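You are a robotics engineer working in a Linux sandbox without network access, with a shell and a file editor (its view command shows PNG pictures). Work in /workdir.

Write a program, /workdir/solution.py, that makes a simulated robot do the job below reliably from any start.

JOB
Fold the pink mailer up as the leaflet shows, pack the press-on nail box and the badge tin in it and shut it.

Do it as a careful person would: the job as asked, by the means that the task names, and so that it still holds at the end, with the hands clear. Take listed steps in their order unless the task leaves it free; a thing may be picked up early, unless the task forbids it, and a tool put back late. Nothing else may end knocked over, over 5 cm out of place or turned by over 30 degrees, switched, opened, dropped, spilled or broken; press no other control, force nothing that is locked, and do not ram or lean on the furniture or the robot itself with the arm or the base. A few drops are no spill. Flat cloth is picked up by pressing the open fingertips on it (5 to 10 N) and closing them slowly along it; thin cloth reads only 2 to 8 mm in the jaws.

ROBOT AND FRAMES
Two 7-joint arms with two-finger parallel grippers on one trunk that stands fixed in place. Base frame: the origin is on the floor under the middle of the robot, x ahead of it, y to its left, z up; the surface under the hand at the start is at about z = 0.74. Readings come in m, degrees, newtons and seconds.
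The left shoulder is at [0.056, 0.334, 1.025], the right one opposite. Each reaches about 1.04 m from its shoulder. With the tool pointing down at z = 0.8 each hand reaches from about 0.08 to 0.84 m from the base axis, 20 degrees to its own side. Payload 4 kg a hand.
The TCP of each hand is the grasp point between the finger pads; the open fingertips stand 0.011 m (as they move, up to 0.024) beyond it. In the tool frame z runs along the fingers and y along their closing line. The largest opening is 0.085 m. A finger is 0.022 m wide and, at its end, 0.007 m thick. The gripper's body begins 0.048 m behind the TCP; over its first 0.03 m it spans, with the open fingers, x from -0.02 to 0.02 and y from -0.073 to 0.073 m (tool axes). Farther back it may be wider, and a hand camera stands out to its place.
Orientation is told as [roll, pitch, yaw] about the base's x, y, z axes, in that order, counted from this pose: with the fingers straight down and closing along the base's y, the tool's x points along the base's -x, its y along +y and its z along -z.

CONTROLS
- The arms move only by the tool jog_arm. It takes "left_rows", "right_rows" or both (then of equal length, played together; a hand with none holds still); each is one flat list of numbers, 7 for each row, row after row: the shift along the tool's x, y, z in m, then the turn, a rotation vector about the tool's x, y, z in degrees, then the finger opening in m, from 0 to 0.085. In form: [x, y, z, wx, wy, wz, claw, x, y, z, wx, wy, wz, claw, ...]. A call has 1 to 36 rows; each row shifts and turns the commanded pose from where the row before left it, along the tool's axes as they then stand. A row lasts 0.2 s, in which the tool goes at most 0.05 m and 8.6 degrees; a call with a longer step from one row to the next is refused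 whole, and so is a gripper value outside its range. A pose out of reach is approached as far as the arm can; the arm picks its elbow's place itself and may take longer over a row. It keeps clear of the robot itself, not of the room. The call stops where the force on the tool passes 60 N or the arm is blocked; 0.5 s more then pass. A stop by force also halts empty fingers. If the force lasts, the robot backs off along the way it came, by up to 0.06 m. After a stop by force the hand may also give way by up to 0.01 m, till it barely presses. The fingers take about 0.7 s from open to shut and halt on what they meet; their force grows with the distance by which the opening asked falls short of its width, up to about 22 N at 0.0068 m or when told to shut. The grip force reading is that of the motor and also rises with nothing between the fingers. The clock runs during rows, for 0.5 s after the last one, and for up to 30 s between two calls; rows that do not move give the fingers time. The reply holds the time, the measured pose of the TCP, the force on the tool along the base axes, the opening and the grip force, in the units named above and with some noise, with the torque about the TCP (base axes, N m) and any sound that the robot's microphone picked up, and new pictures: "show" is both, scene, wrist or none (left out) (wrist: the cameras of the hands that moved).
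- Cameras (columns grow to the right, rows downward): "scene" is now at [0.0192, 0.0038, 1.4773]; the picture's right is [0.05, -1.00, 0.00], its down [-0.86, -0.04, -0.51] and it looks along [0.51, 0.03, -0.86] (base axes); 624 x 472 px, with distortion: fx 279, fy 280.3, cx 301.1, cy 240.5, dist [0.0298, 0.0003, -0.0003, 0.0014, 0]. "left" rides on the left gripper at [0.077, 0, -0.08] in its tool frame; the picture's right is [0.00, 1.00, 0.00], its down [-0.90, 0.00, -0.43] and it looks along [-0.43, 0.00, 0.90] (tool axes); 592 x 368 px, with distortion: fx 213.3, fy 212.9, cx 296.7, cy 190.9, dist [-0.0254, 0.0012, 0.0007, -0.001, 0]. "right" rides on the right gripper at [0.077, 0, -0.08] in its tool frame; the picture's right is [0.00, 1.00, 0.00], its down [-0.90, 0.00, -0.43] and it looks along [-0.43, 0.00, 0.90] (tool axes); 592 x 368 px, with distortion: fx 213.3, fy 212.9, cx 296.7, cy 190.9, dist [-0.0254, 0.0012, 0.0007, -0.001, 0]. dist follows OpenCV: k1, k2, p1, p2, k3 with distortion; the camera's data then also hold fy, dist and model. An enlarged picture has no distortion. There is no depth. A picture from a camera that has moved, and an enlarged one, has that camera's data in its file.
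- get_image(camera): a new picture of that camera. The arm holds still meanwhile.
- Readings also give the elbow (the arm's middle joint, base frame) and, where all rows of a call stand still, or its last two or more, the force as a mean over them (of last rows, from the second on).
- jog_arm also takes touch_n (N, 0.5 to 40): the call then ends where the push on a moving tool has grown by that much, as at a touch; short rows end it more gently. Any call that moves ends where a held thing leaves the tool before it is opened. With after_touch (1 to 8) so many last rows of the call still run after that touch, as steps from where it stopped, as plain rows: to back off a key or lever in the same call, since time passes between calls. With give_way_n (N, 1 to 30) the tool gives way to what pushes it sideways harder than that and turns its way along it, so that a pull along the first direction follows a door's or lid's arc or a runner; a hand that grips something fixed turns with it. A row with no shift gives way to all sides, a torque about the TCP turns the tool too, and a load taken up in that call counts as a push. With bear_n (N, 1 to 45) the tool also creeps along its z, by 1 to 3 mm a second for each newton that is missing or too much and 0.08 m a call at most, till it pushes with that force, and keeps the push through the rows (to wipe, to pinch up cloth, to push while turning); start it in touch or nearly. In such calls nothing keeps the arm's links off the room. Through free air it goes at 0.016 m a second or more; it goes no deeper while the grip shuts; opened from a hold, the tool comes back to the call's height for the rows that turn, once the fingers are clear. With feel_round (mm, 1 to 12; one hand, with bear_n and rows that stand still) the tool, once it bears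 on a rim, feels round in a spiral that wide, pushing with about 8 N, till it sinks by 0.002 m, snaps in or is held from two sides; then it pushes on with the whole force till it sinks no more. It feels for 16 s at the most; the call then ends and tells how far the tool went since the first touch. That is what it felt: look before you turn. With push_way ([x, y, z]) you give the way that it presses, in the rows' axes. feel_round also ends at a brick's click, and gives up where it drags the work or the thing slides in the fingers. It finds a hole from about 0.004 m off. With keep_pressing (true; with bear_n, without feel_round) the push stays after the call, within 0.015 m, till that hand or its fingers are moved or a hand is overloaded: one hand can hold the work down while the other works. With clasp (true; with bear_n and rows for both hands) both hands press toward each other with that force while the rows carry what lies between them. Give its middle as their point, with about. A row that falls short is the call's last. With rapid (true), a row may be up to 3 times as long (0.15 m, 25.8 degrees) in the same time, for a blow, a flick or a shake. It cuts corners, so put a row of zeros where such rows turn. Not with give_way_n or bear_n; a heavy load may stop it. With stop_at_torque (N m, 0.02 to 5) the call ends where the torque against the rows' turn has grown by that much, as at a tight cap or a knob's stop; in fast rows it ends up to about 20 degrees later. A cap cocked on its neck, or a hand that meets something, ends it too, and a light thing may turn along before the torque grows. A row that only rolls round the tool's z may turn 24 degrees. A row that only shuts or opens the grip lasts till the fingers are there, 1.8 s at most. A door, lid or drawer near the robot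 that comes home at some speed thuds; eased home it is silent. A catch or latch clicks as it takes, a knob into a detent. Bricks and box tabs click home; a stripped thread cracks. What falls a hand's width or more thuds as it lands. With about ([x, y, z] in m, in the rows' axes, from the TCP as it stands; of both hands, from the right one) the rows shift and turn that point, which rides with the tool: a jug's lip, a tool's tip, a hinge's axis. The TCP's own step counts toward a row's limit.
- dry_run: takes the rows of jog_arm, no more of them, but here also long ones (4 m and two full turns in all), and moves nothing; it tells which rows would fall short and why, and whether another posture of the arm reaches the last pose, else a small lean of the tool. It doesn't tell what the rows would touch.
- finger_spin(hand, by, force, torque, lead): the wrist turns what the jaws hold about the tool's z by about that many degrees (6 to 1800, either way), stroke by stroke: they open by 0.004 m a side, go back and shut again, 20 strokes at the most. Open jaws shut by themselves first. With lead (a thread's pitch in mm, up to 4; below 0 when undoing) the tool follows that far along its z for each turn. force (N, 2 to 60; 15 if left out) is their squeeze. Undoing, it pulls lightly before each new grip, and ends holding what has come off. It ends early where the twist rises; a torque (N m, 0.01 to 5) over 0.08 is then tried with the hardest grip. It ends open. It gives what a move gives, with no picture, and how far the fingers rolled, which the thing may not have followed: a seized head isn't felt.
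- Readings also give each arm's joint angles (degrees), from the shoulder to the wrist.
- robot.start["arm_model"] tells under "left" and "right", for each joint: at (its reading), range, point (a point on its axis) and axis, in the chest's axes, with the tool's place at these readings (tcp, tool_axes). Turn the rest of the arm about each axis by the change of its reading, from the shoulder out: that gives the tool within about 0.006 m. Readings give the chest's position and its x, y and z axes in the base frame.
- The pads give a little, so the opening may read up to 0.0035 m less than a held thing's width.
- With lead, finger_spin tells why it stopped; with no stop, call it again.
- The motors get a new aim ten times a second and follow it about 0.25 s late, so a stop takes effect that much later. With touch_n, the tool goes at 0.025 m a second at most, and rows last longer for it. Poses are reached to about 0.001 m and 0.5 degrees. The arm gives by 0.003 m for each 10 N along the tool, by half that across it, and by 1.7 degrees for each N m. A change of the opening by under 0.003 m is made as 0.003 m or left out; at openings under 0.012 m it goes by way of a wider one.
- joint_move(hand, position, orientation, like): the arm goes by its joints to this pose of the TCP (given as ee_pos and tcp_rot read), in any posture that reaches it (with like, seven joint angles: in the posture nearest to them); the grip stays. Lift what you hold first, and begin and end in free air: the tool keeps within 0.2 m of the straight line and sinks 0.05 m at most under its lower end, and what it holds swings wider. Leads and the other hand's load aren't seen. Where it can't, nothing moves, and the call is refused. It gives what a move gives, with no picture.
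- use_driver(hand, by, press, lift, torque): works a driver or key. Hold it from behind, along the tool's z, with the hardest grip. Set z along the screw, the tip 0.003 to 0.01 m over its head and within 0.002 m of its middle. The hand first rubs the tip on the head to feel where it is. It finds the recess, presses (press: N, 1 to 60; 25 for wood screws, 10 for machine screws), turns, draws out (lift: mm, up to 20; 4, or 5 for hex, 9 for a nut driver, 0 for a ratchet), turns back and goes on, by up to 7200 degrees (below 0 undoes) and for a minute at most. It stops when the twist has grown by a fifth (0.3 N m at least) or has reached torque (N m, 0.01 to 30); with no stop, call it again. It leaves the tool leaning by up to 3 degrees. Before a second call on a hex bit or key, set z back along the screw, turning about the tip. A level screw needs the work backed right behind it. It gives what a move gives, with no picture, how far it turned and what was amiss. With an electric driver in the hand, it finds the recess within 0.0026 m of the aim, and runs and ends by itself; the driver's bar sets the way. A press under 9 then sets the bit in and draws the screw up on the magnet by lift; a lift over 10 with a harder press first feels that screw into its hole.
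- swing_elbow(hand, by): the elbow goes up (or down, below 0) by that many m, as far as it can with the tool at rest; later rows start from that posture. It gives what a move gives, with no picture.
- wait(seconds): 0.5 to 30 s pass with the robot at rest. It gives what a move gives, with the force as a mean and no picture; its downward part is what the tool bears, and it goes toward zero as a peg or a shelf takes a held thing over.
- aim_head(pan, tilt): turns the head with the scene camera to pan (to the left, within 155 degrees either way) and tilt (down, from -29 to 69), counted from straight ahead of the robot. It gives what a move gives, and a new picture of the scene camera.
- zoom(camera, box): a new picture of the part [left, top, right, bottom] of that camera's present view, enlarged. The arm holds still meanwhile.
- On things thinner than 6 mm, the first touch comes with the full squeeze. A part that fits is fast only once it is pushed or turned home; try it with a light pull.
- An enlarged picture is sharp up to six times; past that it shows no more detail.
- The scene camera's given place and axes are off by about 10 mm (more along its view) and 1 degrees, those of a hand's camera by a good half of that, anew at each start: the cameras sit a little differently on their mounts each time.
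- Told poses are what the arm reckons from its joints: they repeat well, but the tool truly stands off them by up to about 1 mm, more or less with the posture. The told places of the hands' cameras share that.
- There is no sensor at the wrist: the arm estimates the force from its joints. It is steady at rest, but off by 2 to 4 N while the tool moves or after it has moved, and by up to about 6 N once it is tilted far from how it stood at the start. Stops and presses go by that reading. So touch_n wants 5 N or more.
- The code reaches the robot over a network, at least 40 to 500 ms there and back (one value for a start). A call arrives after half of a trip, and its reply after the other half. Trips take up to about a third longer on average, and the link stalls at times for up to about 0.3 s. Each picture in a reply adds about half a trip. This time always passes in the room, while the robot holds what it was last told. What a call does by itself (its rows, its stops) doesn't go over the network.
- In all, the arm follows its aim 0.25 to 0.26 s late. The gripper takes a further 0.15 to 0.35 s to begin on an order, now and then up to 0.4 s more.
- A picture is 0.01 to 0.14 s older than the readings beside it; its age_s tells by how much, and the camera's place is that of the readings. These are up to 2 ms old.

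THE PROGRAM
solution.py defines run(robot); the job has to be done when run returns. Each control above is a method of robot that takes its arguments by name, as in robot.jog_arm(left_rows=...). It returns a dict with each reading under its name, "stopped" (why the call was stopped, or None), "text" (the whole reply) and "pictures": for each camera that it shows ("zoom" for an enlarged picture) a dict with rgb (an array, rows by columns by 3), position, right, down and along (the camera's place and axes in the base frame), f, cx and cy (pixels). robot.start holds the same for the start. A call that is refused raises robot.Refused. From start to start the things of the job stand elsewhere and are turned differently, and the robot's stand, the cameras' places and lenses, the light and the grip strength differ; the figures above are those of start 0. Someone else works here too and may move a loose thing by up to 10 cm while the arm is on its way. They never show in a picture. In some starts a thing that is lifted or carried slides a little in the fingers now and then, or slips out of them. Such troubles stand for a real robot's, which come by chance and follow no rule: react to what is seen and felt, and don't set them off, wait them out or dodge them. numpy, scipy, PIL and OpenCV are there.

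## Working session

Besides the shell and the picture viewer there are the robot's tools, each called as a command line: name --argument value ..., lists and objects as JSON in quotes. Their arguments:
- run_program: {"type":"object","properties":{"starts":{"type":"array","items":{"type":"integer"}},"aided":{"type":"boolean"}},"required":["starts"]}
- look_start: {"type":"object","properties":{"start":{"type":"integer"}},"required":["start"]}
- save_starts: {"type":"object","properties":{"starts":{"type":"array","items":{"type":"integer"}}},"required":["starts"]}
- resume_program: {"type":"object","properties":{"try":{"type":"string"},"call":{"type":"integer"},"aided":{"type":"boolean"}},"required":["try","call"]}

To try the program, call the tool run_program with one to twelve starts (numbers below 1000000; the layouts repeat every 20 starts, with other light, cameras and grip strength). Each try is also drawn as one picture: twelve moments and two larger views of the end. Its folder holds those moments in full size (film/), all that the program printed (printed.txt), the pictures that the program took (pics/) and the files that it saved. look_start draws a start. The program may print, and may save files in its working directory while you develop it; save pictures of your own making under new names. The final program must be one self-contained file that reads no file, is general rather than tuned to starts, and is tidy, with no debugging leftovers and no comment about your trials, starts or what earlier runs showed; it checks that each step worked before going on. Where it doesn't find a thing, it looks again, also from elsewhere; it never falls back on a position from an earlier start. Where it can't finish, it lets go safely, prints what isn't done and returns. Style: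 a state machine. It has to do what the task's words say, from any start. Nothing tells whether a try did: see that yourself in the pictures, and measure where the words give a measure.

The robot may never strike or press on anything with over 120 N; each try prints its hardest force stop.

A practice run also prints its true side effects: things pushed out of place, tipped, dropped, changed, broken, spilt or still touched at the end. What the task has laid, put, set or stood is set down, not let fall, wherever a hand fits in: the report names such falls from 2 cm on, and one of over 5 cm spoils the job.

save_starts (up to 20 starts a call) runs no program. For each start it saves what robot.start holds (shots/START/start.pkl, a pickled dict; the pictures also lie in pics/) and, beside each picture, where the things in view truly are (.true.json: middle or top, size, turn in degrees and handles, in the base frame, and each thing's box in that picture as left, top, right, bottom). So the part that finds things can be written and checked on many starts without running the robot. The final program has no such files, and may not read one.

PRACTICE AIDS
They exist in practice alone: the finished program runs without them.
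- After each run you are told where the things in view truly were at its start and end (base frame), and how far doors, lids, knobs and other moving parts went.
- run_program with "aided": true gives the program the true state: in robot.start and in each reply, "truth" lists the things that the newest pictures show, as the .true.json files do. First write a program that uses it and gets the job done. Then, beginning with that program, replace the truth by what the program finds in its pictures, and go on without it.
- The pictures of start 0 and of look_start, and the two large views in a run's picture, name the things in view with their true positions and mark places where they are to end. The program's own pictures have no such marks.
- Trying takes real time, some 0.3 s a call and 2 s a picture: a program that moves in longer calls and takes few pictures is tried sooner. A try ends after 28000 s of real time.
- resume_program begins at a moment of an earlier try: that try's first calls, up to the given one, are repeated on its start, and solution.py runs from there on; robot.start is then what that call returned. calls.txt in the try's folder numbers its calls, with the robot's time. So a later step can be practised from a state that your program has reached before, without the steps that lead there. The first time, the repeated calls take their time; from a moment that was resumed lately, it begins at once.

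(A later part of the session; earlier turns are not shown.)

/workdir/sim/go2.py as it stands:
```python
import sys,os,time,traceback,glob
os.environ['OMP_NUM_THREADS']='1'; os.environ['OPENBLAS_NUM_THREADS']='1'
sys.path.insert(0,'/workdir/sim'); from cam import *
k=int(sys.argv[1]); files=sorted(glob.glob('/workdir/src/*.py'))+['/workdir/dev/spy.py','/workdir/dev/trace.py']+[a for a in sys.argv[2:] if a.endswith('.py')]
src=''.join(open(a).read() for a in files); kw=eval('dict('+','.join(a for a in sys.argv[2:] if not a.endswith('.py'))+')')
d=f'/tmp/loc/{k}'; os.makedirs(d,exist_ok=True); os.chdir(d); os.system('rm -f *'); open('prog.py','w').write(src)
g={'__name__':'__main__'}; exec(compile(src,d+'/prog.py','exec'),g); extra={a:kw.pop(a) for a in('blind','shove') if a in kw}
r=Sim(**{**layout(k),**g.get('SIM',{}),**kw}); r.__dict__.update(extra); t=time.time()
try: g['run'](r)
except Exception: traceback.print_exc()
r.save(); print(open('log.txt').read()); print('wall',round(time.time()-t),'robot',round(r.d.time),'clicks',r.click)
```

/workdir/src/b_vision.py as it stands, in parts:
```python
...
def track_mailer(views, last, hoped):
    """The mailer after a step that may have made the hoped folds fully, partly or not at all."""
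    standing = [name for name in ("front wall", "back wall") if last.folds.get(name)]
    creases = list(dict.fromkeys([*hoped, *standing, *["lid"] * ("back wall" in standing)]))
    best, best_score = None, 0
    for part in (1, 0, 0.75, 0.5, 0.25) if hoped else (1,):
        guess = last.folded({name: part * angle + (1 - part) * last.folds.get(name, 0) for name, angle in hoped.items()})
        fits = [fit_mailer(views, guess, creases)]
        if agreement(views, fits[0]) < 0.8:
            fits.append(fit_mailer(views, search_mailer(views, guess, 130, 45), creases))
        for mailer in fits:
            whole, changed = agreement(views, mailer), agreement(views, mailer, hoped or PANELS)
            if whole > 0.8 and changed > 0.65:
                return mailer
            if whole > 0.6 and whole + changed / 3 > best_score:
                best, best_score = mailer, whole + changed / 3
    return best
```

```bash
cd /workdir; sed -i 's/search_mailer(views, guess, 130, 45)/search_mailer(views, guess, 190, 90)/' src/b_vision.py; cut -c1-200 /tmp/o9.txt | head -30; (python sim/go2.py 16 > /tmp/o16.txt 2>&1 &  python sim/go2.py 9 > /tmp/o9.txt 2>&1; wait); cut -c1-220 /tmp/o16.txt | head -40; tail -22 /tmp/o16.txt | cut -c1-250
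```

```text
PLACE: the mailer was not found
RECOVER: the mailer was not found
RECOVER: the mailer was not found
RECOVER: the mailer was not found
RECOVER: the mailer was not found
Not done: fold the front wall, raise the lid, fold the back wall, fold the left front ear, fold the left back ear, fold the right front ear, fold the right back ear, square the walls, raise the left w
survey 28.3 [480.2 104.9  34.7] [214. 652.] True
28 CLEAR [array([455.6, 484.5, 141.7]), array([ 478.6, -195.5,    0. ])]
  look 38 40.3 [480.2 104.9  34.7] err [-0.  0.  0.]  ag 0.93 0.93 o84.2 o84.2 lag[-0.  0.  0.] o53.9
     hits table/tin:1 r_apad/tin:8 r_bpad/tin:6
39 PLACE 
  look 48 51.9 [384.1 -26.3  34.6] err [ 0.1 -0.1  0. ]  ag 0.95 0.95
     hits B/r_bpad:14 BW/l_apad:8 L/l_apad:13
49 PLACE 
   track failed 60
   track failed 61
   track failed 66
PRINT 66 PLACE: the mailer was not found
   track failed 68
   track failed 69
   track failed 74
PRINT 74 RECOVER: the mailer was not found
   track failed 76
   track failed 77
   track failed 82
PRINT 82 RECOVER: the mailer was not found
   track failed 84
   track failed 85
   track failed 90
PRINT 90 RECOVER: the mailer was not found
The mailer is folded, packed and shut.
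survey 27.9 [654.9  43.6 108.5] [367. 805.] True
28 PLACE 
  look 37 39.3 [515.1   2.5 108.4] err [ 0.2  0.  -0. ]  ag 0.95 0.95 o84.2 o84.2
     hits B/l_apad:9 BW/r_bpad:13 LBE/r_bpad:4
38 PLACE 
  look 48 53.8 [523.9  32.8 164.7] err [0.2 0.  0. ]  ag 0.97 0.97
     hits B/l_apad:12 BW/r_bpad:16 L/r_bpad:4
49 PLACE 
  look 59 68.3 [491.6  30.9 222.4] err [0.2 0.  0. ]  ag 0.96 0.96
     hits B/l_apad:8 FW/l_apad:12 L/r_bpad:13
60 PLACE 
  look 70 82.8 [474.3  -8.9 282. ] err [0.2 0.  0. ]  ag 0.96 0.96
     hits B/l_apad:9 BW/r_bpad:10 RBE/r_bpad:3
71 PLACE 
  look 80 94.6 [529.6   3.2 265.8] err [0.1 0.  0. ]  ag 0.95 0.95
     hits B/l_apad:8 B/r_bpad:7 LBE/l_apad:3
81 FOLD fold the front wall
  look 100 131.0 [530.    3.3 265.8] err [0.3 0.1 0. ] FW=88/88 LFE=-2/-1 RFE=-2/-1 ag 0.96 0.98 lag[-0.  -5.8  1.6]
     hits B/r_apad:35 l_apad/table:5 l_bpad/table:8 FW/l_bpad:7 FW/l_apad:8 LFE/LOW:17 RFE/ROW:17 B/LFE:58 B/RFE:58
101 PLACE 
  look 109 141.9 [402.5   9.9 276. ] err [0.2 0.  0. ] FW=88/87 ag 0.97 0.97
     hits FW/r_apad:13 FW/r_bpad:12
110 FOLD raise the lid
   !! 120 156.8 jog_arm None ['IK left fails row 5 [ 30.  86. -52.   7.  63. 101. 136.]']
   !! 121 159.1 jog_arm None ['IK left fails row 0 [ 31.  86. -51.   7.  63. 101. 139.]']
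  look 130 186.6 [401.2  10.  276.5] err [0.3 0.  0. ] FW=87/87 BW=75/76 L=3/2 ag 0.96 0.67 lag[-0.1  4.6  1.6]
     hits ROW/r_apad:10 ROW/r_bpad:10 l_apad/table:6 l_bpad/table:6 TF/l_apad:8 TF/l_bpad:6 LBE/LOW:4 B/LBE:6 B/RBE:6 RBE/ROW:4
131 FOLD fold the back wall
  look 144 224.6 [401.   10.  276.6] err [0.3 0.  0. ] FW=87/87 BW=86/87 L=3/1 LBE=-2/-1 RBE=-2/-1 ag 0.96 0.90
     hits ROW/r_apad:10 ROW/r_bpad:10 BW/l_apad:8 BW/l_bpad:8 B/LBE:63 B/RBE:63 LBE/LOW:17 RBE/ROW:17
145 PLACE 
  look 153 234.9 [487.6   0.1 270.1] err [0.9 0.1 0. ] FW=87/87 BW=77/77 L=0/0 ag 0.96 0.96
     hits FW/r_apad:12 FW/r_bpad:13
154 FOLD fold the left front ear
  look 167 260.3 [487.3   0.1 270.1] err [0.6 0.  0.1] FW=82/82 BW=76/77 L=1/0 LFE=89/90 ag 0.95 0.71
     hits B/r_bpad:36 LFE/l_bpad:2 LFE/l_bback:3
168 FOLD fold the left back ear
  look 181 286.3 [487.3  -0.1 270.1] err [ 0.6 -0.1  0.1] FW=82/82 BW=76/77 L=2/0 LBE=91/92 ag 0.96 0.87
     hits B/r_bpad:36 LBE/l_aback:3 LBE/l_apad:4 LBE/l_bpad:3 LLW/l_bcoupler:3 LBE/l_bback:3
     hits B/r_bpad:36 LLW/l_bpad:4 BW/LWT:1 BW/RWT:1 LLW/l_bback:6
314 FOLD fold the right wing
  look 327 538.4 [487.6  -0.  270.1] err [ 1.  -0.1  0. ] FW=89/89 BW=89/89 L=-2/-1 RW=96/95 ag 0.91 0.86
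     hits B/l_apad:36 RLW/r_apad:6 BW/LWT:1 BW/RWT:1 LLW/l_body:0 RLW/r_aback:6
328 PACK [array([ 612.8, -296.2,    0. ]), array([614.3, 365.9, 149.5])]
  look 344 561.2 [487.5   0.  270.1] err [ 0.8 -0.1  0. ] FW=89/89 BW=89/89 L=-2/-1 ag 0.91 0.91 lag[ 0. -0.  0.] o54.8
     hits l_apad/nail:6 l_bpad/nail:6
  packed nail box [-36.5   5.7 -90.3] []
346 PACK [array([ 612.8, -296.2,    0. ])]
  look 362 581.4 [487.5   0.  270.1] err [ 0.8 -0.1  0. ] FW=89/89 BW=89/89 L=-2/-1 ag 0.91 0.91 lag[-0.  0.  0.] o53.9
     hits r_apad/tin:6 r_bpad/tin:8 B/tin:1
  packed badge tin [  36.5    3.4 -270.1] []
363 FOLD fold the tuck flap
  look 373 600.2 [490.5  -0.1 270.2] err [ 1.  -0.1  0.1] FW=89/89 BW=92/89 L=-2/2 TF=52/51 ag 0.92 0.93
     hits TF/r_apad:6 TF/r_bpad:3
373 FOLD shut the lid
  look 388 625.5 [490.5  -0.6 270.6] err [ 1.  -0.3  0. ] FW=88/89 BW=91/90 L=90/92 TF=83/87 LW=95/94 RW=95/95 ag 0.91 0.92
     hits B/tin:1 TF/r_bpad:5 L/r_apad:6 BW/l_bpad:5 FW/r_bpad:0 FW/TF:2 B/TF:2
388 DONE 
PRINT 388 The mailer is folded, packed and shut.

wall 77 robot 625 clicks {'R', 'L'}
```

```bash
cd /workdir; tail -3 /tmp/o9.txt | cut -c1-200; cat src/*.py dev/spy.py dev/trace.py > solution.py
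```

```text
PRINT 391 The mailer is folded, packed and shut.

wall 78 robot 627 clicks {'R', 'L'}
```

run_program --starts '[8,16,9,1]' --aided true

```text
start 8: the program ran to its end; ended at 882 s after 379 calls; force stops 0; side effects: none; picture: runs/033_start8/film.png
truly, at the start (base frame, m): pink mailer middle [0.43, 0.044, 0.741], turned -79.0 degrees; press-on nail box middle [0.503, 0.353, 0.749], turned 23.0 degrees; pink mailer inside top [0.434, 0.045, 0.743], turned -79.0 degrees; badge tin middle [0.524, -0.273, 0.749], turned -112.0 degrees; pink mailer left back ear middle [0.488, 0.169, 0.741], turned to 0.0 degrees (shut 90.0, open 0.0); pink mailer left inner wall middle [0.396, 0.227, 0.741], turned to -0.0 degrees (shut 90.0, open 0.0); pink mailer left wall top middle [0.402, 0.196, 0.741], turned to -0.0 degrees (shut 90.0, open 0.0); pink mailer left lid wing middle [0.569, 0.175, 0.741], turned to 0.0 degrees (shut 90.0, open 0.0); pink mailer left outer wall middle [0.408, 0.164, 0.741], turned to -0.0 degrees (shut 90.0, open 0.0); pink mailer back wall middle [0.51, 0.059, 0.741], turned to -0.0 degrees (shut 90.0, open 0.0); pink mailer left front ear middle [0.332, 0.14, 0.741], turned to -0.0 degrees (shut 90.0, open 0.0); pink mailer right inner wall middle [0.465, -0.139, 0.741], turned to -0.0 degrees (shut 90.0, open 0.0); pink mailer right wall top middle [0.459, -0.108, 0.741], turned to -0.0 degrees (shut 90.0, open 0.0); pink mailer lid middle [0.587, 0.073, 0.741], turned to -0.0 degrees (shut 90.0, open 0.0); pink mailer right outer wall middle [0.453, -0.077, 0.741], turned to -0.0 degrees (shut 90.0, open 0.0); pink mailer right front ear middle [0.373, -0.081, 0.741], turned to -0.0 degrees (shut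 90.0, open 0.0)
truly, at the end (base frame, m): pink mailer middle [0.442, 0.001, 0.741], turned -89.0 degrees; press-on nail box middle [0.442, 0.039, 0.752], turned 1.0 degrees; pink mailer left wall top middle [0.441, 0.091, 0.8], turned to 81.1 degrees (shut 90.0, open 0.0); pink mailer right wall top middle [0.443, -0.089, 0.8], turned to 81.2 degrees (shut 90.0, open 0.0); pink mailer left outer wall middle [0.441, 0.095, 0.771], turned to 89.6 degrees (shut 90.0, open 0.0); pink mailer left front ear middle [0.411, 0.091, 0.769], turned to 89.4 degrees (shut 90.0, open 0.0); pink mailer right front ear middle [0.413, -0.089, 0.769], turned to 89.4 degrees (shut 90.0, open 0.0); pink mailer right outer wall middle [0.443, -0.092, 0.771], turned to 89.6 degrees (shut 90.0, open 0.0); pink mailer left inner wall middle [0.441, 0.088, 0.772], turned to 98.1 degrees (shut 90.0, open 0.0); pink mailer right inner wall middle [0.443, -0.085, 0.772], turned to 98.0 degrees (shut 90.0, open 0.0); pink mailer left lid wing middle [0.442, 0.08, 0.776], turned to 97.8 degrees (shut 90.0, open 0.0); pink mailer right lid wing middle [0.444, -0.076, 0.777], turned to 102.9 degrees (shut 90.0, open 0.0)
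truly, parts that move: pink mailer left back ear turns from 90 (shut) to 0 (open) degrees: 0 at the start, -21.7 to 153.8 on the way, 89.5 at the end; pink mailer left inner wall turns from 90 (shut) to 0 (open) degrees: -0 at the start, -0 to 108.7 on the way, 98.1 at the end; pink mailer left wall top turns from 90 (shut) to 0 (open) degrees: -0 at the start, -0 to 97.3 on the way, 81.1 at the end; pink mailer left lid wing turns from 90 (shut) to 0 (open) degrees: 0 at the start, 0 to 166.8 on the way, 97.8 at the end; pink mailer left outer wall turns from 90 (shut) to 0 (open) degrees: -0 at the start, -0 to 90.4 on the way, 89.6 at the end; pink mailer back wall turns from 90 (shut) to 0 (open) degrees: -0 at the start, -0 to 145.8 on the way, 91.2 at the end; pink mailer left front ear turns from 90 (shut) to 0 (open) degrees: -0 at the start, -30.8 to 153.8 on the way, 89.4 at the end; pink mailer right inner wall turns from 90 (shut) to 0 (open) degrees: -0 at the start, -0 to 109.3 on the way, 98 at the end
FOLD: the right wing stands at only 85 degrees
The mailer is folded, packed and shut.

start 16: the program ran to its end; ended at 948 s after 475 calls; force stops 0; side effects: order nails is still touched; picture: runs/033_start16/film.png
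truly, at the start (base frame, m): pink mailer middle [0.655, 0.044, 0.741], turned 108.0 degrees; press-on nail box middle [0.613, 0.365, 0.749], turned 149.0 degrees; pink mailer inside top [0.651, 0.042, 0.743], turned 108.0 degrees; badge tin middle [0.612, -0.295, 0.749], turned -59.0 degrees; pink mailer right back ear middle [0.544, 0.125, 0.741], turned to 0.0 degrees (shut 90.0, open 0.0); pink mailer right inner wall middle [0.596, 0.22, 0.741], turned to -0.0 degrees (shut 90.0, open 0.0); pink mailer right wall top middle [0.606, 0.191, 0.741], turned to -0.0 degrees (shut 90.0, open 0.0); pink mailer right lid wing middle [0.471, 0.091, 0.741], turned to 0.0 degrees (shut 90.0, open 0.0); pink mailer right outer wall middle [0.616, 0.16, 0.741], turned to -0.0 degrees (shut 90.0, open 0.0); pink mailer right front ear middle [0.694, 0.175, 0.741], turned to -0.0 degrees (shut 90.0, open 0.0); pink mailer back wall middle [0.578, 0.018, 0.741], turned to -0.0 degrees (shut 90.0, open 0.0); pink mailer lid middle [0.504, -0.007, 0.741], turned to -0.0 degrees (shut 90.0, open 0.0); pink mailer tuck flap middle [0.432, -0.031, 0.741], turned to -0.0 degrees (shut 90.0, open 0.0); pink mailer left lid wing middle [0.536, -0.105, 0.741], turned to 0.0 degrees (shut 90.0, open 0.0); pink mailer front wall middle [0.731, 0.069, 0.741], turned to 0.0 degrees (shut 90.0, open 0.0); pink mailer left back ear middle [0.615, -0.088, 0.741], turned to 0.0 degrees (shut 90.0, open 0.0)
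truly, at the end (base frame, m): pink mailer middle [0.497, -0.004, 0.741], turned -93.0 degrees; press-on nail box middle [0.383, 0.418, 0.978], turned 90.0 degrees; pink mailer inside top [0.501, -0.004, 0.743], turned -93.0 degrees; badge tin middle [0.612, -0.295, 0.749], turned -59.0 degrees; pink mailer right lid wing middle [0.528, -0.083, 0.851], turned to 102.9 degrees (shut 90.0, open 0.0); pink mailer right wall top middle [0.493, -0.094, 0.8], turned to 81.0 degrees (shut 90.0, open 0.0); pink mailer left wall top middle [0.501, 0.086, 0.8], turned to 82.7 degrees (shut 90.0, open 0.0); pink mailer left lid wing middle [0.534, 0.073, 0.851], turned to 97.8 degrees (shut 90.0, open 0.0); pink mailer right front ear middle [0.464, -0.093, 0.769], turned to 89.4 degrees (shut 90.0, open 0.0); pink mailer right outer wall middle [0.493, -0.098, 0.771], turned to 89.6 degrees (shut 90.0, open 0.0); pink mailer left front ear middle [0.472, 0.087, 0.769], turned to 89.4 degrees (shut 90.0, open 0.0); pink mailer right inner wall middle [0.493, -0.091, 0.772], turned to 98.2 degrees (shut 90.0, open 0.0); pink mailer left outer wall middle [0.501, 0.089, 0.771], turned to 89.5 degrees (shut 90.0, open 0.0); pink mailer left inner wall middle [0.501, 0.082, 0.772], turned to 96.5 degrees (shut 90.0, open 0.0)
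truly, parts that move: pink mailer right back ear turns from 90 (shut) to 0 (open) degrees: 0 at the start, -27.8 to 155.8 on the way, 89.4 at the end; pink mailer right inner wall turns from 90 (shut) to 0 (open) degrees: -0 at the start, -0 to 109.3 on the way, 98.2 at the end; pink mailer right wall top turns from 90 (shut) to 0 (open) degrees: -0 at the start, -0.1 to 99 on the way, 81 at the end; pink mailer right lid wing turns from 90 (shut) to 0 (open) degrees: 0 at the start, 0 to 172 on the way, 102.9 at the end; pink mailer right outer wall turns from 90 (shut) to 0 (open) degrees: -0 at the start, -0 to 90.5 on the way, 89.6 at the end; pink mailer right front ear turns from 90 (shut) to 0 (open) degrees: -0 at the start, -26.7 to 153.5 on the way, 89.4 at the end; pink mailer back wall turns from 90 (shut) to 0 (open) degrees: -0 at the start, -0 to 148.4 on the way, 88.9 at the end; pink mailer lid turns from 90 (shut) to 0 (open) degrees: -0 at the start, -5.8 to 14.5 on the way, -1.5 at the end
FOLD: the back wall stands at only -2 degrees
FOLD: the right wing stands at only 80 degrees
PACK: the mailer was moved
PACK: the mailer was moved
PACK: the mailer was moved
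PACK: the mailer was moved
Not done: fold the tuck flap, shut the lid, pack the badge tin, pack the nail box.

start 9: the program ran to its end; ended at 875 s after 435 calls; force stops 0; side effects: none; picture: runs/033_start9/film.png
truly, at the start (base frame, m): pink mailer middle [0.48, 0.105, 0.742], turned 35.0 degrees; press-on nail box middle [0.455, 0.484, 0.749], turned 141.0 degrees; pink mailer inside top [0.478, 0.108, 0.743], turned 35.0 degrees; badge tin middle [0.478, -0.195, 0.749], turned -109.0 degrees; pink mailer right lid wing middle [0.474, 0.295, 0.742], turned to -0.0 degrees (shut 90.0, open 0.0); pink mailer right back ear middle [0.528, 0.234, 0.742], turned to -0.0 degrees (shut 90.0, open 0.0); pink mailer tuck flap middle [0.347, 0.298, 0.741], turned to 0.0 degrees (shut 90.0, open 0.0); pink mailer lid middle [0.389, 0.236, 0.742], turned to 0.0 degrees (shut 90.0, open 0.0); pink mailer left front ear middle [0.433, -0.024, 0.742], turned to -0.0 degrees (shut 90.0, open 0.0); pink mailer back wall middle [0.434, 0.171, 0.742], turned to -0.0 degrees (shut 90.0, open 0.0); pink mailer right wall top middle [0.607, 0.193, 0.742], turned to 0.0 degrees (shut 90.0, open 0.0); pink mailer right inner wall middle [0.633, 0.211, 0.742], turned to 0.0 degrees (shut 90.0, open 0.0); pink mailer right outer wall middle [0.581, 0.174, 0.742], turned to -0.0 degrees (shut 90.0, open 0.0); pink mailer left wall top middle [0.353, 0.017, 0.742], turned to 0.0 degrees (shut 90.0, open 0.0); pink mailer left outer wall middle [0.38, 0.035, 0.742], turned to -0.0 degrees (shut 90.0, open 0.0); pink mailer left inner wall middle [0.327, -0.001, 0.742], turned to 0.0 degrees (shut 90.0, open 0.0)
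truly, at the end (base frame, m): pink mailer middle [0.451, 0.003, 0.741], turned -90.0 degrees; press-on nail box middle [0.454, 0.041, 0.752], turned -1.0 degrees; pink mailer left wall top middle [0.451, 0.093, 0.8], turned to 79.9 degrees (shut 90.0, open 0.0); pink mailer right wall top middle [0.451, -0.088, 0.8], turned to 80.5 degrees (shut 90.0, open 0.0); pink mailer left front ear middle [0.422, 0.093, 0.769], turned to 89.4 degrees (shut 90.0, open 0.0); pink mailer left outer wall middle [0.451, 0.096, 0.771], turned to 89.6 degrees (shut 90.0, open 0.0); pink mailer right front ear middle [0.422, -0.088, 0.769], turned to 89.4 degrees (shut 90.0, open 0.0); pink mailer right outer wall middle [0.451, -0.091, 0.771], turned to 89.6 degrees (shut 90.0, open 0.0); pink mailer left inner wall middle [0.451, 0.089, 0.773], turned to 99.2 degrees (shut 90.0, open 0.0); pink mailer left lid wing middle [0.452, 0.082, 0.776], turned to 96.7 degrees (shut 90.0, open 0.0); pink mailer right inner wall middle [0.451, -0.084, 0.772], turned to 98.7 degrees (shut 90.0, open 0.0); pink mailer right lid wing middle [0.452, -0.076, 0.776], turned to 98.3 degrees (shut 90.0, open 0.0)
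truly, parts that move: pink mailer right lid wing turns from 90 (shut) to 0 (open) degrees: -0 at the start, -0.5 to 167 on the way, 98.3 at the end; pink mailer right back ear turns from 90 (shut) to 0 (open) degrees: -0 at the start, -18.8 to 155.9 on the way, 89.5 at the end; pink mailer tuck flap turns from 90 (shut) to 0 (open) degrees: 0 at the start, 0 to 116.5 on the way, 88.1 at the end; pink mailer lid turns from 90 (shut) to 0 (open) degrees: 0 at the start, -3.6 to 91.4 on the way, 91.4 at the end; pink mailer left front ear turns from 90 (shut) to 0 (open) degrees: -0 at the start, -37.5 to 151.9 on the way, 89.4 at the end; pink mailer back wall turns from 90 (shut) to 0 (open) degrees: -0 at the start, -0 to 144.7 on the way, 91.2 at the end; pink mailer right wall top turns from 90 (shut) to 0 (open) degrees: 0 at the start, -0.4 to 99.2 on the way, 80.5 at the end; pink mailer right inner wall turns from 90 (shut) to 0 (open) degrees: 0 at the start, 0 to 110.1 on the way, 98.7 at the end
PACK: stopped in row 16 (left hand): the held thing left the tool; the commanded pose is now the measured one
The mailer is folded, packed and shut.

start 1: the program ran to its end; ended at 710 s after 314 calls; force stops 1, the hardest at 72 N; side effects: none; picture: runs/033_start1/film.png
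truly, at the start (base frame, m): pink mailer middle [0.39, -0.058, 0.741], turned -79.0 degrees; press-on nail box middle [0.489, 0.329, 0.749], turned -100.0 degrees; pink mailer inside top [0.393, -0.057, 0.743], turned -79.0 degrees; badge tin middle [0.468, -0.342, 0.749], turned -52.0 degrees; pink mailer right back ear middle [0.488, -0.154, 0.741], turned to 0.0 degrees (shut 90.0, open 0.0); pink mailer right inner wall middle [0.424, -0.241, 0.741], turned to -0.0 degrees (shut 90.0, open 0.0); pink mailer right wall top middle [0.418, -0.21, 0.741], turned to -0.0 degrees (shut 90.0, open 0.0); pink mailer right outer wall middle [0.412, -0.179, 0.741], turned to -0.0 degrees (shut 90.0, open 0.0); pink mailer right lid wing middle [0.566, -0.13, 0.741], turned to 0.0 degrees (shut 90.0, open 0.0); pink mailer left lid wing middle [0.527, 0.073, 0.741], turned to 0.0 degrees (shut 90.0, open 0.0); pink mailer left back ear middle [0.446, 0.067, 0.741], turned to 0.0 degrees (shut 90.0, open 0.0); pink mailer right front ear middle [0.333, -0.183, 0.741], turned to -0.0 degrees (shut 90.0, open 0.0); pink mailer back wall middle [0.469, -0.043, 0.741], turned to -0.0 degrees (shut 90.0, open 0.0); pink mailer left inner wall middle [0.355, 0.125, 0.741], turned to -0.0 degrees (shut 90.0, open 0.0); pink mailer left wall top middle [0.361, 0.094, 0.741], turned to -0.0 degrees (shut 90.0, open 0.0); pink mailer lid middle [0.546, -0.028, 0.741], turned to -0.0 degrees (shut 90.0, open 0.0)
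truly, at the end (base frame, m): pink mailer middle [0.526, 0.193, 0.741], turned -121.0 degrees; press-on nail box middle [0.489, 0.329, 0.749], turned -100.0 degrees; pink mailer inside top [0.53, 0.19, 0.743], turned -121.0 degrees; badge tin middle [0.468, -0.342, 0.749], turned -52.0 degrees; pink mailer tuck flap middle [0.515, 0.199, 0.904], turned to -23.6 degrees (shut 90.0, open 0.0); pink mailer left lid wing middle [0.599, 0.27, 0.84], turned to -1.3 degrees (shut 90.0, open 0.0); pink mailer left front ear middle [0.547, 0.285, 0.77], turned to 89.4 degrees (shut 90.0, open 0.0); pink mailer left wall top middle [0.572, 0.27, 0.8], turned to 76.9 degrees (shut 90.0, open 0.0); pink mailer front wall middle [0.481, 0.219, 0.77], turned to 88.3 degrees (shut 90.0, open 0.0); pink mailer left inner wall middle [0.57, 0.267, 0.773], turned to 102.2 degrees (shut 90.0, open 0.0); pink mailer left outer wall middle [0.574, 0.273, 0.771], turned to 89.6 degrees (shut 90.0, open 0.0); pink mailer lid middle [0.546, 0.181, 0.839], turned to 38.7 degrees (shut 90.0, open 0.0); pink mailer right front ear middle [0.454, 0.13, 0.77], turned to 88.0 degrees (shut 90.0, open 0.0); pink mailer right lid wing middle [0.492, 0.093, 0.838], turned to 6.3 degrees (shut 90.0, open 0.0); pink mailer back wall middle [0.571, 0.166, 0.771], turned to 88.6 degrees (shut 90.0, open 0.0); pink mailer right outer wall middle [0.468, 0.094, 0.762], turned to 44.0 degrees (shut 90.0, open 0.0)
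truly, parts that move: pink mailer right back ear turns from 90 (shut) to 0 (open) degrees: 0 at the start, -22.6 to 146.2 on the way, 84 at the end; pink mailer right inner wall turns from 90 (shut) to 0 (open) degrees: -0 at the start, -0 to 8.8 on the way, 0.9 at the end; pink mailer right wall top turns from 90 (shut) to 0 (open) degrees: -0 at the start, -0.5 to 9.6 on the way, -0.5 at the end; pink mailer right outer wall turns from 90 (shut) to 0 (open) degrees: -0 at the start, -0.1 to 90.5 on the way, 44 at the end; pink mailer right lid wing turns from 90 (shut) to 0 (open) degrees: 0 at the start, 0 to 6.4 on the way, 6.3 at the end; pink mailer left lid wing turns from 90 (shut) to 0 (open) degrees: 0 at the start, -2 to 0 on the way, -1.3 at the end; pink mailer left back ear turns from 90 (shut) to 0 (open) degrees: 0 at the start, -22.6 to 149.4 on the way, 89.5 at the end; pink mailer right front ear turns from 90 (shut) to 0 (open) degrees: -0 at the start, -35.7 to 152.7 on the way, 88 at the end
FOLD: the back wall stands at only -1 degrees
FOLD: the mailer was moved
FOLD: stopped in row 3 (left hand): the force on the tool passed its limit at 72 N (the readings are from after the stop); the commanded pose is now the measured one
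PLACE: the mailer was moved
PLACE: the mailer was moved
PLACE: the mailer was moved
PLACE: the mailer was moved
Not done: roll the right wall in, fold the left wing, fold the right wing, fold the tuck flap, shut the lid, pack the badge tin, pack the nail box.
```

```bash
cd /workdir; cut -c1-230 runs/033_start8/log.txt
```

```text
survey 57.9 [430.5  43.9 -78.9] [271. 712.] True
28 CLEAR [array([501.8, 353.3,  22.5]), array([ 527.1, -270.9,    0. ])]
  look 38 81.1 [430.4  43.9 -78.9] err [ 0.4 -0.1  0.6]  ag 0.97 0.97 o85.2 o85.2 lag[ 1.5 -1.6  0.7] o53.2
39 PLACE 
  look 48 98.1 [420.1 -14.6 -92.9] err [0.4 0.4 0.5]  ag 0.97 0.97
49 FOLD fold the front wall
   !! 64 134.9 jog_arm stopped in row 5 (left hand): the held thing left the tool; the commanded pose is now the measured one []
  look 69 146.7 [421.1 -14.8 -93.1] err [1.1 0.2 0.6] FW=86 LFE=-14/-14 RFE=-14/-14 ag 0.96 0.95 lag[ 0.  -6.4  1.2]
70 PLACE 
  look 78 162.6 [378.2   9.6 -83.5] err [ 1.2 -0.4  0.3] FW=85 ag 0.96 0.96
79 FOLD raise the lid
  look 98 216.3 [377.2  10.2 -82.9] err [ 1.2 -0.1  0.3] FW=85 BW=75 L=3 ag 0.95 0.50 lag[-1.1  3.6  1.5]
99 FOLD fold the back wall
  look 112 265.4 [377.1  10.3 -82.9] err [ 1.1 -0.3  0.3] FW=85 BW=85 L=2 LBE=-8/-8 RBE=-8/-8 ag 0.93 0.84
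113 PLACE 
  look 121 281.4 [446.3   1.1 -89.4] err [1.3 0.4 0.6] FW=84 BW=85 L=-0 ag 0.94 0.94
122 FOLD fold the left front ear
  look 136 318.6 [446.2   1.2 -89.4] err [1.2 0.2 0.6] FW=80 BW=84 L=2 LFE=90/89 ag 0.95 0.80
137 FOLD fold the left back ear
  look 150 352.9 [446.4   1.8 -89.4] err [1.1 0.5 0.3] FW=80 BW=76 L=3 LBE=90/90 ag 0.96 0.87
151 FOLD fold the right front ear
  look 164 388.3 [446.1   1.7 -89.4] err [1.1 0.3 0.6] FW=81 BW=76 L=3 RFE=90/88 ag 0.95 0.80
165 FOLD fold the right back ear
  look 178 423.6 [446.2   1.4 -89.4] err [1.2 0.4 0.6] FW=81 BW=74 L=4 RBE=92/91 ag 0.95 0.87
179 FOLD square the walls
  look 194 459.3 [446.1   1.7 -89.4] err [1.1 0.3 0.6] FW=86 BW=85 L=3 ag 0.94 0.92
195 FOLD raise the left wall
  look 213 503.4 [445.9   1.6 -89.4] err [0.9 0.2 0.6] FW=86 BW=85 L=2 LOW=49/49 ag 0.95 0.90 lag[-6.3  1.3  1.3]
214 FOLD raise the right wall
  look 232 547.7 [445.9   1.4 -89.4] err [0.9 0.4 0.6] FW=86 BW=85 L=2 ROW=49/49 ag 0.94 0.90 lag[7.2 1.9 1.1]
233 FOLD roll the left wall in
   !! 244 573.7 jog_arm None ['heard: click']
  look 249 585.2 [445.8   1.3 -89.4] err [ 1.2 -0.   0.3] FW=88 BW=88 L=2 LOW=90/90 LWT=90/81 LIW=90/98 LFE=90/89 LBE=90/89 ag 0.93 0.88
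250 FOLD roll the right wall in
   !! 261 610.5 jog_arm None ['heard: click']
  look 266 622.5 [445.7   1.1 -89.3] err [1.1 0.1 0.4] FW=89 BW=89 L=2 ROW=90/90 RWT=90/81 RIW=90/98 RFE=90/89 RBE=90/89 ag 0.93 0.90
267 FOLD fold the left wing
  look 280 658.5 [444.8   0.7 -89.4] err [0.8 0.  0.6] FW=89 BW=89 L=0 LW=98/98 ag 0.93 0.86
281 FOLD fold the right wing
  look 294 693.8 [444.8   0.6 -89.3] err [1.1 0.2 0.4] FW=89 BW=87 L=2 RW=85/99 ag 0.90 0.33
PRINT 294 FOLD: the right wing stands at only 85 degrees
  look 296 697.0 [444.7   0.5 -89.3] err [1.1 0.2 0.4] FW=89 BW=86 L=4 RW=100/99 ag 0.88 0.50
297 FOLD fold the right wing
  look 310 733.9 [444.4   0.6 -89.2] err [ 1.1 -0.   0.5] FW=89 BW=84 L=7 RW=97/103 ag 0.92 0.57
311 PACK [array([501.6, 353.5,  24.5]), array([ 526.2, -313.2,    0. ])]
  look 327 766.4 [444.3   0.6 -89.2] err [ 1.  -0.1  0.5] FW=89 BW=83 L=8 ag 0.91 0.91 lag[2.  1.4 0.4] o54.4
  packed nail box [-38.    4.8 269.2] [array([-37.4,   1.2,  12. ])]
329 PACK [array([ 526. , -313.2,    0. ])]
  look 345 797.5 [444.3   0.6 -89.2] err [ 1.  -0.1  0.5] FW=89 BW=84 L=8 ag 0.91 0.91 lag[ 2.6 -0.5 -1.6] o53.2
  packed badge tin [35.6  4.  89.2] [array([36.6,  4.2, 12. ])]
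346 FOLD fold the tuck flap
  look 356 832.6 [463.   -1.4 -89.3] err [1.  0.3 0.7] FW=89 BW=89 L=9 TF=43 ag 0.90 0.95
356 PLACE 
  look 364 847.6 [445.6   0.1 -89.4] err [0.6 0.1 0.6] FW=98 BW=93 L=-2 ag 0.82 0.82
364 FOLD shut the lid
  look 379 881.7 [442.6   1.1 -88.9] err [0.6 0.1 0.5] FW=89 BW=92 L=90 TF=86 LW=95/98 RW=95/103 ag 0.94 0.91
379 DONE 
PRINT 379 The mailer is folded, packed and shut.
```

```bash
cd /workdir; cut -c1-230 runs/033_start1/log.txt
```

```text
survey 53.3 [389.1 -58.5 -78.5] [223. 652.] True
28 PLACE 
  look 38 76.4 [369.2   7.8 -92. ] err [-1.4 -0.8  0.8]  ag 0.97 0.97 o85.3 o85.3
39 FOLD fold the front wall
  look 58 121.7 [371.2   7.7 -92. ] err [-0.5 -0.9  0.8] FW=86 LFE=-16/-16 RFE=-16/-16 ag 0.96 0.96 lag[ 1.6 -5.4  1.5]
59 PLACE 
  look 67 137.0 [315.8  10.  -83.2] err [-0.2 -1.3  0.6] FW=85 ag 0.95 0.95
68 FOLD raise the lid
  look 87 189.2 [315.5  10.5 -83. ] err [-0.5 -1.5  0.9] FW=85 BW=-1 L=6 ag 0.96 0.67 lag[-2.   5.9  1.9]
PRINT 87 FOLD: the back wall stands at only -1 degrees
  look 89 191.4 [315.5  10.5 -83. ] err [-0.5 -1.5  0.9] FW=85 BW=-2 L=6 ag 0.96 0.78
90 FOLD raise the lid
  look 109 242.8 [315.1  10.8 -82.9] err [-0.3 -1.5  0.6] FW=85 BW=72 L=13 ag 0.93 0.31 lag[-2.9  5.1  1.8]
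110 FOLD fold the back wall
   !! 120 275.7 jog_arm stopped in row 5 (left hand): the held thing left the tool; the commanded pose is now the measured one []
  look 125 292.6 [312.1  10.8 -82.4] err [-0.6 -1.5  0.5] FW=85 BW=86 L=10 LBE=-8/-8 RBE=-8/-8 ag 0.94 0.88
126 PLACE 
  look 134 309.7 [445.3   3.5 -89.3] err [-0.7  0.2  0.7] FW=84 BW=84 L=6 ag 0.93 0.93
135 FOLD fold the left front ear
  look 149 344.2 [445.2   3.4 -89.3] err [-0.8  0.4  0.7] FW=80 BW=82 L=11 LFE=93/92 ag 0.93 0.80
150 FOLD fold the left back ear
  look 163 376.8 [445.1   3.6 -89.3] err [-0.9  0.2  0.7] FW=80 BW=75 L=12 LBE=87/86 ag 0.93 0.87
164 FOLD fold the right front ear
  look 178 412.9 [444.9   3.4 -89.2] err [-1.1  0.1  0.8] FW=80 BW=75 L=12 RFE=90/89 ag 0.94 0.80
179 FOLD fold the right back ear
  look 192 447.1 [446.4   4.5 -87.6] err [-0.6  0.1  0.6] FW=80 BW=75 L=6 RBE=85/84 ag 0.92 0.80
193 FOLD square the walls
  look 208 480.3 [446.4   4.7 -87.5] err [-0.6  0.3  0.7] FW=86 BW=87 L=9 ag 0.93 0.89
209 FOLD raise the left wall
  look 227 520.1 [446.4   4.7 -87.5] err [-0.6  0.1  0.7] FW=86 BW=87 L=9 LOW=49/49 ag 0.93 0.90 lag[-6.4 -0.   1.4]
228 FOLD raise the right wall
  look 246 560.4 [446.6   4.6 -87.4] err [-0.7  0.3  0.4] FW=86 BW=86 L=8 ROW=48/48 ag 0.93 0.89 lag[6.4 1.7 1.6]
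247 FOLD roll the left wall in
   !! 258 583.5 jog_arm None ['heard: click']
  look 263 594.2 [446.6   4.4 -87.3] err [-0.7 -0.2  0.6] FW=88 BW=90 L=9 LOW=90/90 LWT=90/81 LIW=90/98 LFE=90/89 LBE=90/89 ag 0.92 0.88
264 FOLD roll the right wall in
PRINT 267 FOLD: the mailer was moved
  look 270 607.2 [451.6 -11.7 -87.3] err [-0.7 -0.   0.6] FW=88 BW=90 L=19 ROW=96/46 RWT=90/-0 RIW=90/1 RFE=92/88 RBE=86/84 ag 0.85 0.81
271 FOLD roll the right wall in
   !! 276 616.7 jog_arm stopped in row 3 (left hand): the force on the tool passed its limit at 72 N (the readings are from after the stop); the commanded pose is now the measured one []
PRINT 276 FOLD: stopped in row 3 (left hand): the force on the tool passed its limit at 72 N (the readings are from after the stop); the commanded pose is now the measured one
  look 281 625.4 [484.4 -15.8 -90.3] err [-0.6  0.2  0.9] FW=88 BW=95 L=26 ROW=95/45 RWT=90/-0 RIW=90/1 RFE=92/88 RBE=85/84 ag 0.75 0.64
282 PLACE 
PRINT 285 PLACE: the mailer was moved
  look 288 638.8 [487.4  36.1 -97.8] err [-1.6 -0.2  0.8] FW=88 BW=98 L=22/42 ROW=94/45 RWT=90/-0 RIW=90/1 RFE=92 RBE=85 ag 0.67 0.26
289 PLACE 
PRINT 292 PLACE: the mailer was moved
   track failed 295
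   track failed 296
  look 301 673.4 [ 494.3   88.8 -103.8] err [-1.6  0.9  0.6] FW=89/88 BW=88/88 L=33/42 ROW=98 RWT=90/-0 RIW=90/1 RFE=88 RBE=91 ag 0.67 0.43
302 PLACE 
PRINT 305 PLACE: the mailer was moved
  look 308 694.2 [ 506.7  142.5 -112.9] err [-3.2 -0.9  0.5] FW=88/88 BW=104/88 L=13/41 ROW=96 RWT=90 RIW=90 RFE=93/88 RBE=84 ag 0.68 0.35
309 PLACE 
PRINT 312 PLACE: the mailer was moved
PRINT 314 Not done: roll the right wall in, fold the left wing, fold the right wing, fold the tuck flap, shut the lid, pack the badge tin, pack the nail box.
```

```bash
cd /workdir; cut -c1-200 runs/033_start16/log.txt | grep -v "^[0-9]* FOLD" 
```

```text
survey 51.3 [655.3  42.9 108. ] [373. 811.] True
28 PLACE 
  look 37 71.8 [547.5   7.1 106.3] err [ 0.5  0.4 -0.4]  ag 0.94 0.94 o85.2 o85.2
38 PLACE 
  look 48 90.3 [527.9  18.2 140.1] err [ 0.9  0.3 -0.6]  ag 0.96 0.96
49 PLACE 
  look 58 108.1 [534.9  30.5 159.6] err [ 0.6  0.2 -0.4]  ag 0.97 0.97
59 PLACE 
  look 69 127.7 [536.6  34.8 177.8] err [ 0.6  0.5 -0. ]  ag 0.98 0.98
70 PLACE 
  look 79 146.2 [540.1  34.5 194.6] err [ 0.2  0.3 -1. ]  ag 0.97 0.97
80 PLACE 
  look 90 166.3 [529.   31.  216.3] err [ 0.2  0.7 -0.1]  ag 0.97 0.97
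91 PLACE 
  look 100 184.0 [522.1  29.3 238.5] err [ 0.1  0.4 -0.6]  ag 0.97 0.97
101 PLACE 
  look 110 199.5 [483.3  20.3 235.9] err [ 0.6  0.9 -0.5]  ag 0.95 0.95
111 PLACE 
  look 122 219.6 [502.9  10.  260.5] err [ 0.2  1.  -0.5]  ag 0.97 0.97
123 PLACE 
  look 132 236.2 [523.9  -1.8 271.2] err [-0.1  0.5 -0.6]  ag 0.98 0.98
  look 151 277.8 [525.6  -1.4 270.9] err [ 0.6  0.6 -0.4] FW=84 LFE=-12/-11 RFE=-12/-11 ag 0.96 0.93 lag[ 0.9 -3.3  0.9]
152 PLACE 
  look 160 293.3 [410.1  10.5 275.1] err [ 1.1  1.5 -0.4] FW=84 ag 0.98 0.98
  look 180 343.8 [409.8  10.9 275.4] err [ 1.2  1.6 -0.4] FW=83 BW=-2 L=2 ag 0.96 0.78 lag[-0.6  3.6  3.1]
PRINT 180 FOLD: the back wall stands at only -2 degrees
  look 182 345.9 [409.8  10.9 275.4] err [ 1.2  1.6 -0.4] FW=83 BW=-1 L=2 ag 0.96 0.78
  look 202 396.8 [405.3  11.8 277.3] err [ 1.3  1.5 -0.7] FW=83 BW=75 L=3 ag 0.95 0.58 lag[-1.8  2.8  2.5]
  look 216 442.3 [405.   11.8 277.4] err [ 1.   1.5 -0.6] FW=83 BW=86 L=2 LBE=-11/-11 RBE=-11/-11 ag 0.94 0.86
217 PLACE 
  look 225 456.4 [495.2  -2.3 269.3] err [ 1.2  0.7 -0.7] FW=83 BW=83 L=0 ag 0.95 0.95
  look 240 488.6 [497.4  -2.9 267.1] err [ 0.7  0.7 -0.7] FW=78 BW=82 L=2 LFE=96/95 ag 0.95 0.80
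  look 254 520.3 [497.3  -2.8 267. ] err [ 1.3  0.6 -0.5] FW=78 BW=76 L=2 LBE=90/89 ag 0.96 0.87
  look 269 552.9 [497.3  -2.7 267. ] err [ 1.3  0.6 -0.6] FW=79 BW=76 L=3 RFE=90/89 ag 0.96 0.80
  look 283 583.1 [497.3  -3.  266.9] err [ 0.3  0.6 -0.6] FW=79 BW=75 L=4 RBE=90/90 ag 0.95 0.87
  look 299 613.9 [497.6  -3.  267. ] err [ 0.6  1.  -0.6] FW=85 BW=86 L=3 ag 0.94 0.91
  look 318 652.8 [497.8  -3.  267. ] err [ 0.8  0.7 -0.6] FW=85 BW=86 L=3 LOW=48/48 ag 0.94 0.89 lag[-5.4  1.4  0.8]
  look 337 691.2 [497.8  -3.1 267. ] err [ 0.8  0.9 -0.5] FW=85 BW=86 L=3 ROW=48/48 ag 0.96 0.90 lag[6.3 1.7 1.6]
   !! 352 718.7 jog_arm None ['heard: click']
  look 359 733.4 [497.7  -2.6 266.8] err [ 0.7  0.4 -0.7] FW=88 BW=87 L=3 LOW=90/90 LWT=99/80 LIW=98/99 LFE=79/89 LBE=79/89 ag 0.91 0.79
   !! 371 756.3 jog_arm None ['heard: click']
  look 376 767.5 [497.6  -4.1 266.8] err [ 0.6  0.2 -0.8] FW=89 BW=89 L=2 ROW=90/90 RWT=97/81 RIW=96/98 RFE=90/89 RBE=90/89 ag 0.87 0.75
  look 390 801.7 [497.7  -3.9 266.9] err [ 0.7  0.1 -0.7] FW=89 BW=89 L=-0 LW=98/98 ag 0.86 0.86
  look 404 833.7 [497.5  -3.9 266.9] err [ 0.5  0.1 -0.7] FW=89 BW=87 L=3 RW=80/98 ag 0.85 0.38
PRINT 404 FOLD: the right wing stands at only 80 degrees
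  look 406 835.7 [497.4  -3.9 266.9] err [ 0.4  0.1 -0.7] FW=89 BW=87 L=3 RW=81/98 ag 0.85 0.38
  look 420 868.3 [497.6  -4.1 267. ] err [ 0.6  0.3 -0.6] FW=89 BW=83 L=8 RW=94/103 ag 0.87 0.79
421 PACK [array([ 608.5, -293.1,    0. ]), array([618.8, 364.9, 149.2])]
PRINT 431 PACK: the mailer was moved
  look 434 889.3 [497.5  -4.1 267. ] err [ 0.5  0.3 -0.6] FW=89 BW=82 L=8 TF=2 ag 0.86 0.94 lag[2.  2.  0.4] o54.4
435 PACK [array([ 608.5, -293.1,    0. ]), array([561.9, 598. ,  99.3])]
   !! 437 893.6 jog_arm None ['heard: thud']
PRINT 445 PACK: the mailer was moved
  look 448 908.5 [497.6  -4.1 267. ] err [ 0.6  0.3 -0.6] FW=89 BW=83 L=7 TF=2 ag 0.87 0.94 lag[3.1 0.7 0.2] o53.6
449 PACK [array([ 608.5, -293.1,    0. ]), array([566. , 598.2, 100. ])]
   !! 451 913.3 jog_arm None ['heard: thud']
PRINT 459 PACK: the mailer was moved
  look 462 928.4 [497.5  -4.1 267. ] err [ 0.5  0.3 -0.6] FW=89 BW=83 L=7 TF=2 ag 0.87 0.94 lag[2.9 0.6 0.5] o53.2
463 PACK [array([ 608.5, -293.1,    0. ]), array([564.5, 597.6, 100.1])]
   !! 465 933.1 jog_arm None ['heard: thud']
PRINT 473 PACK: the mailer was moved
PRINT 475 Not done: fold the tuck flap, shut the lid, pack the badge tin, pack the nail box.
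```

```bash
cd /workdir; cut -c1-200 runs/033_start9/log.txt | grep -v "^[0-9]* FOLD" | tail -32; ls runs/033_start9/pics | wc -l; cat tools/p.sh
```

```text
  look 145 266.9 [329.5  10.8 -83.5] err [ 1.5 -0.2  0.3] FW=86 ag 0.94 0.94
  look 165 314.4 [328.8  11.2 -83.2] err [ 1.5 -0.1  0.3] FW=86 BW=73 L=3 ag 0.94 0.42 lag[-1.3  4.   0.8]
  look 179 360.4 [328.8  11.1 -83.2] err [ 1.5 -0.2  0.3] FW=86 BW=84 L=2 LBE=-5/-6 RBE=-6/-6 ag 0.93 0.84
180 PLACE 
  look 188 375.6 [445.5   3.  -89.3] err [1.2 0.3 0.4] FW=85 BW=81 L=0 ag 0.94 0.94
  look 202 407.2 [445.    2.8 -89.3] err [1.4 0.5 0.4] FW=81 BW=80 L=2 LFE=88/87 ag 0.93 0.80
  look 216 436.8 [444.9   3.1 -89.3] err [1.3 0.5 0.4] FW=81 BW=73 L=2 LBE=90/89 ag 0.94 0.87
  look 230 467.5 [444.8   3.  -89.3] err [1.1 0.3 0.4] FW=81 BW=73 L=2 RFE=90/88 ag 0.94 0.80
  look 245 499.1 [444.3   3.  -89.3] err [1.3 0.6 0.1] FW=81 BW=73 L=4 RBE=90/90 ag 0.93 0.87
  look 261 531.4 [444.2   2.9 -89.4] err [1.2 0.6 0. ] FW=87 BW=84 L=2 ag 0.93 0.91
  look 280 568.5 [443.7   2.8 -89.4] err [1.  0.5 0.3] FW=87 BW=84 L=2 LOW=49/49 ag 0.95 0.90 lag[-6.1 -1.3  1.4]
  look 299 606.0 [443.9   2.5 -89.3] err [0.9 0.5 0.1] FW=87 BW=84 L=1 ROW=48/48 ag 0.95 0.89 lag[6.5 1.4 1.3]
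   !! 311 629.5 jog_arm None ['heard: click']
  look 316 640.6 [443.9   2.6 -89.4] err [1.2 0.3 0.3] FW=88 BW=88 L=2 LOW=90/90 LWT=90/80 LIW=90/99 LFE=90/89 LBE=90/89 ag 0.93 0.88
   !! 328 663.4 jog_arm None ['heard: click']
  look 333 673.7 [443.8   2.1 -89.4] err [1.1 0.1 0.3] FW=89 BW=89 L=1 ROW=90/90 RWT=90/80 RIW=90/99 RFE=90/89 RBE=90/89 ag 0.93 0.90
  look 347 705.2 [443.6   2.1 -89.4] err [1.2 0.1 0.3] FW=89 BW=89 L=-1 LW=97/97 ag 0.89 0.86
  look 361 737.6 [443.5   2.  -89.2] err [1.5 0.  0.1] FW=89 BW=84 L=6 RW=98/98 ag 0.89 0.86
362 PACK [array([455.3, 485.2, 141.5]), array([ 480.3, -316.1,    0. ])]
   !! 371 751.1 jog_arm stopped in row 16 (left hand): the held thing left the tool; the commanded pose is now the measured one []
PRINT 371 PACK: stopped in row 16 (left hand): the held thing left the tool; the commanded pose is now the measured one
  look 374 755.5 [443.5   2.  -89.2] err [1.5 0.  0.2] FW=89 BW=87 L=1 TF=4 ag 0.90 0.94 lag[-0.1  1.   0.1] o54.0
375 PACK [array([405.7, 285. ,  45. ]), array([ 480.1, -316.1,    0. ])]
  look 391 782.4 [443.5   2.  -89.2] err [ 1.5 -0.   0.1] FW=89 BW=87 L=1 ag 0.91 0.91 lag[ 0.3  0.  -0.4] o54.0
  packed nail box [-36.    4.7 269.4] [array([-36.,   2.,  12.])]
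393 PACK [array([ 480.3, -316.2,    0. ])]
  look 409 808.0 [443.5   2.  -89.3] err [1.5 0.  0.1] FW=89 BW=87 L=1 ag 0.91 0.91 lag[-0.7  0.5  0.4] o53.6
  packed badge tin [35.6  4.  89.3] [array([36.1,  3.1, 12. ])]
  look 420 842.8 [456.9   2.6 -89.6] err [1.2 0.3 0.1] FW=89 BW=89 L=5 TF=44 ag 0.91 0.88
  look 435 874.4 [452.3   2.7 -89.7] err [1.3 0.1 0.3] FW=89 BW=92 L=90 TF=85 LW=95/97 RW=95/98 ag 0.94 0.91
435 DONE 
PRINT 435 The mailer is folded, packed and shut.
288
# p.sh RUN idx... -> picture files by index (0-based, after the start pictures)
d=$1; shift; for i in "$@"; do ls /workdir/runs/$d/pics/*.png | grep -v /000_ | sed -n "$((i+1))p"; done
```

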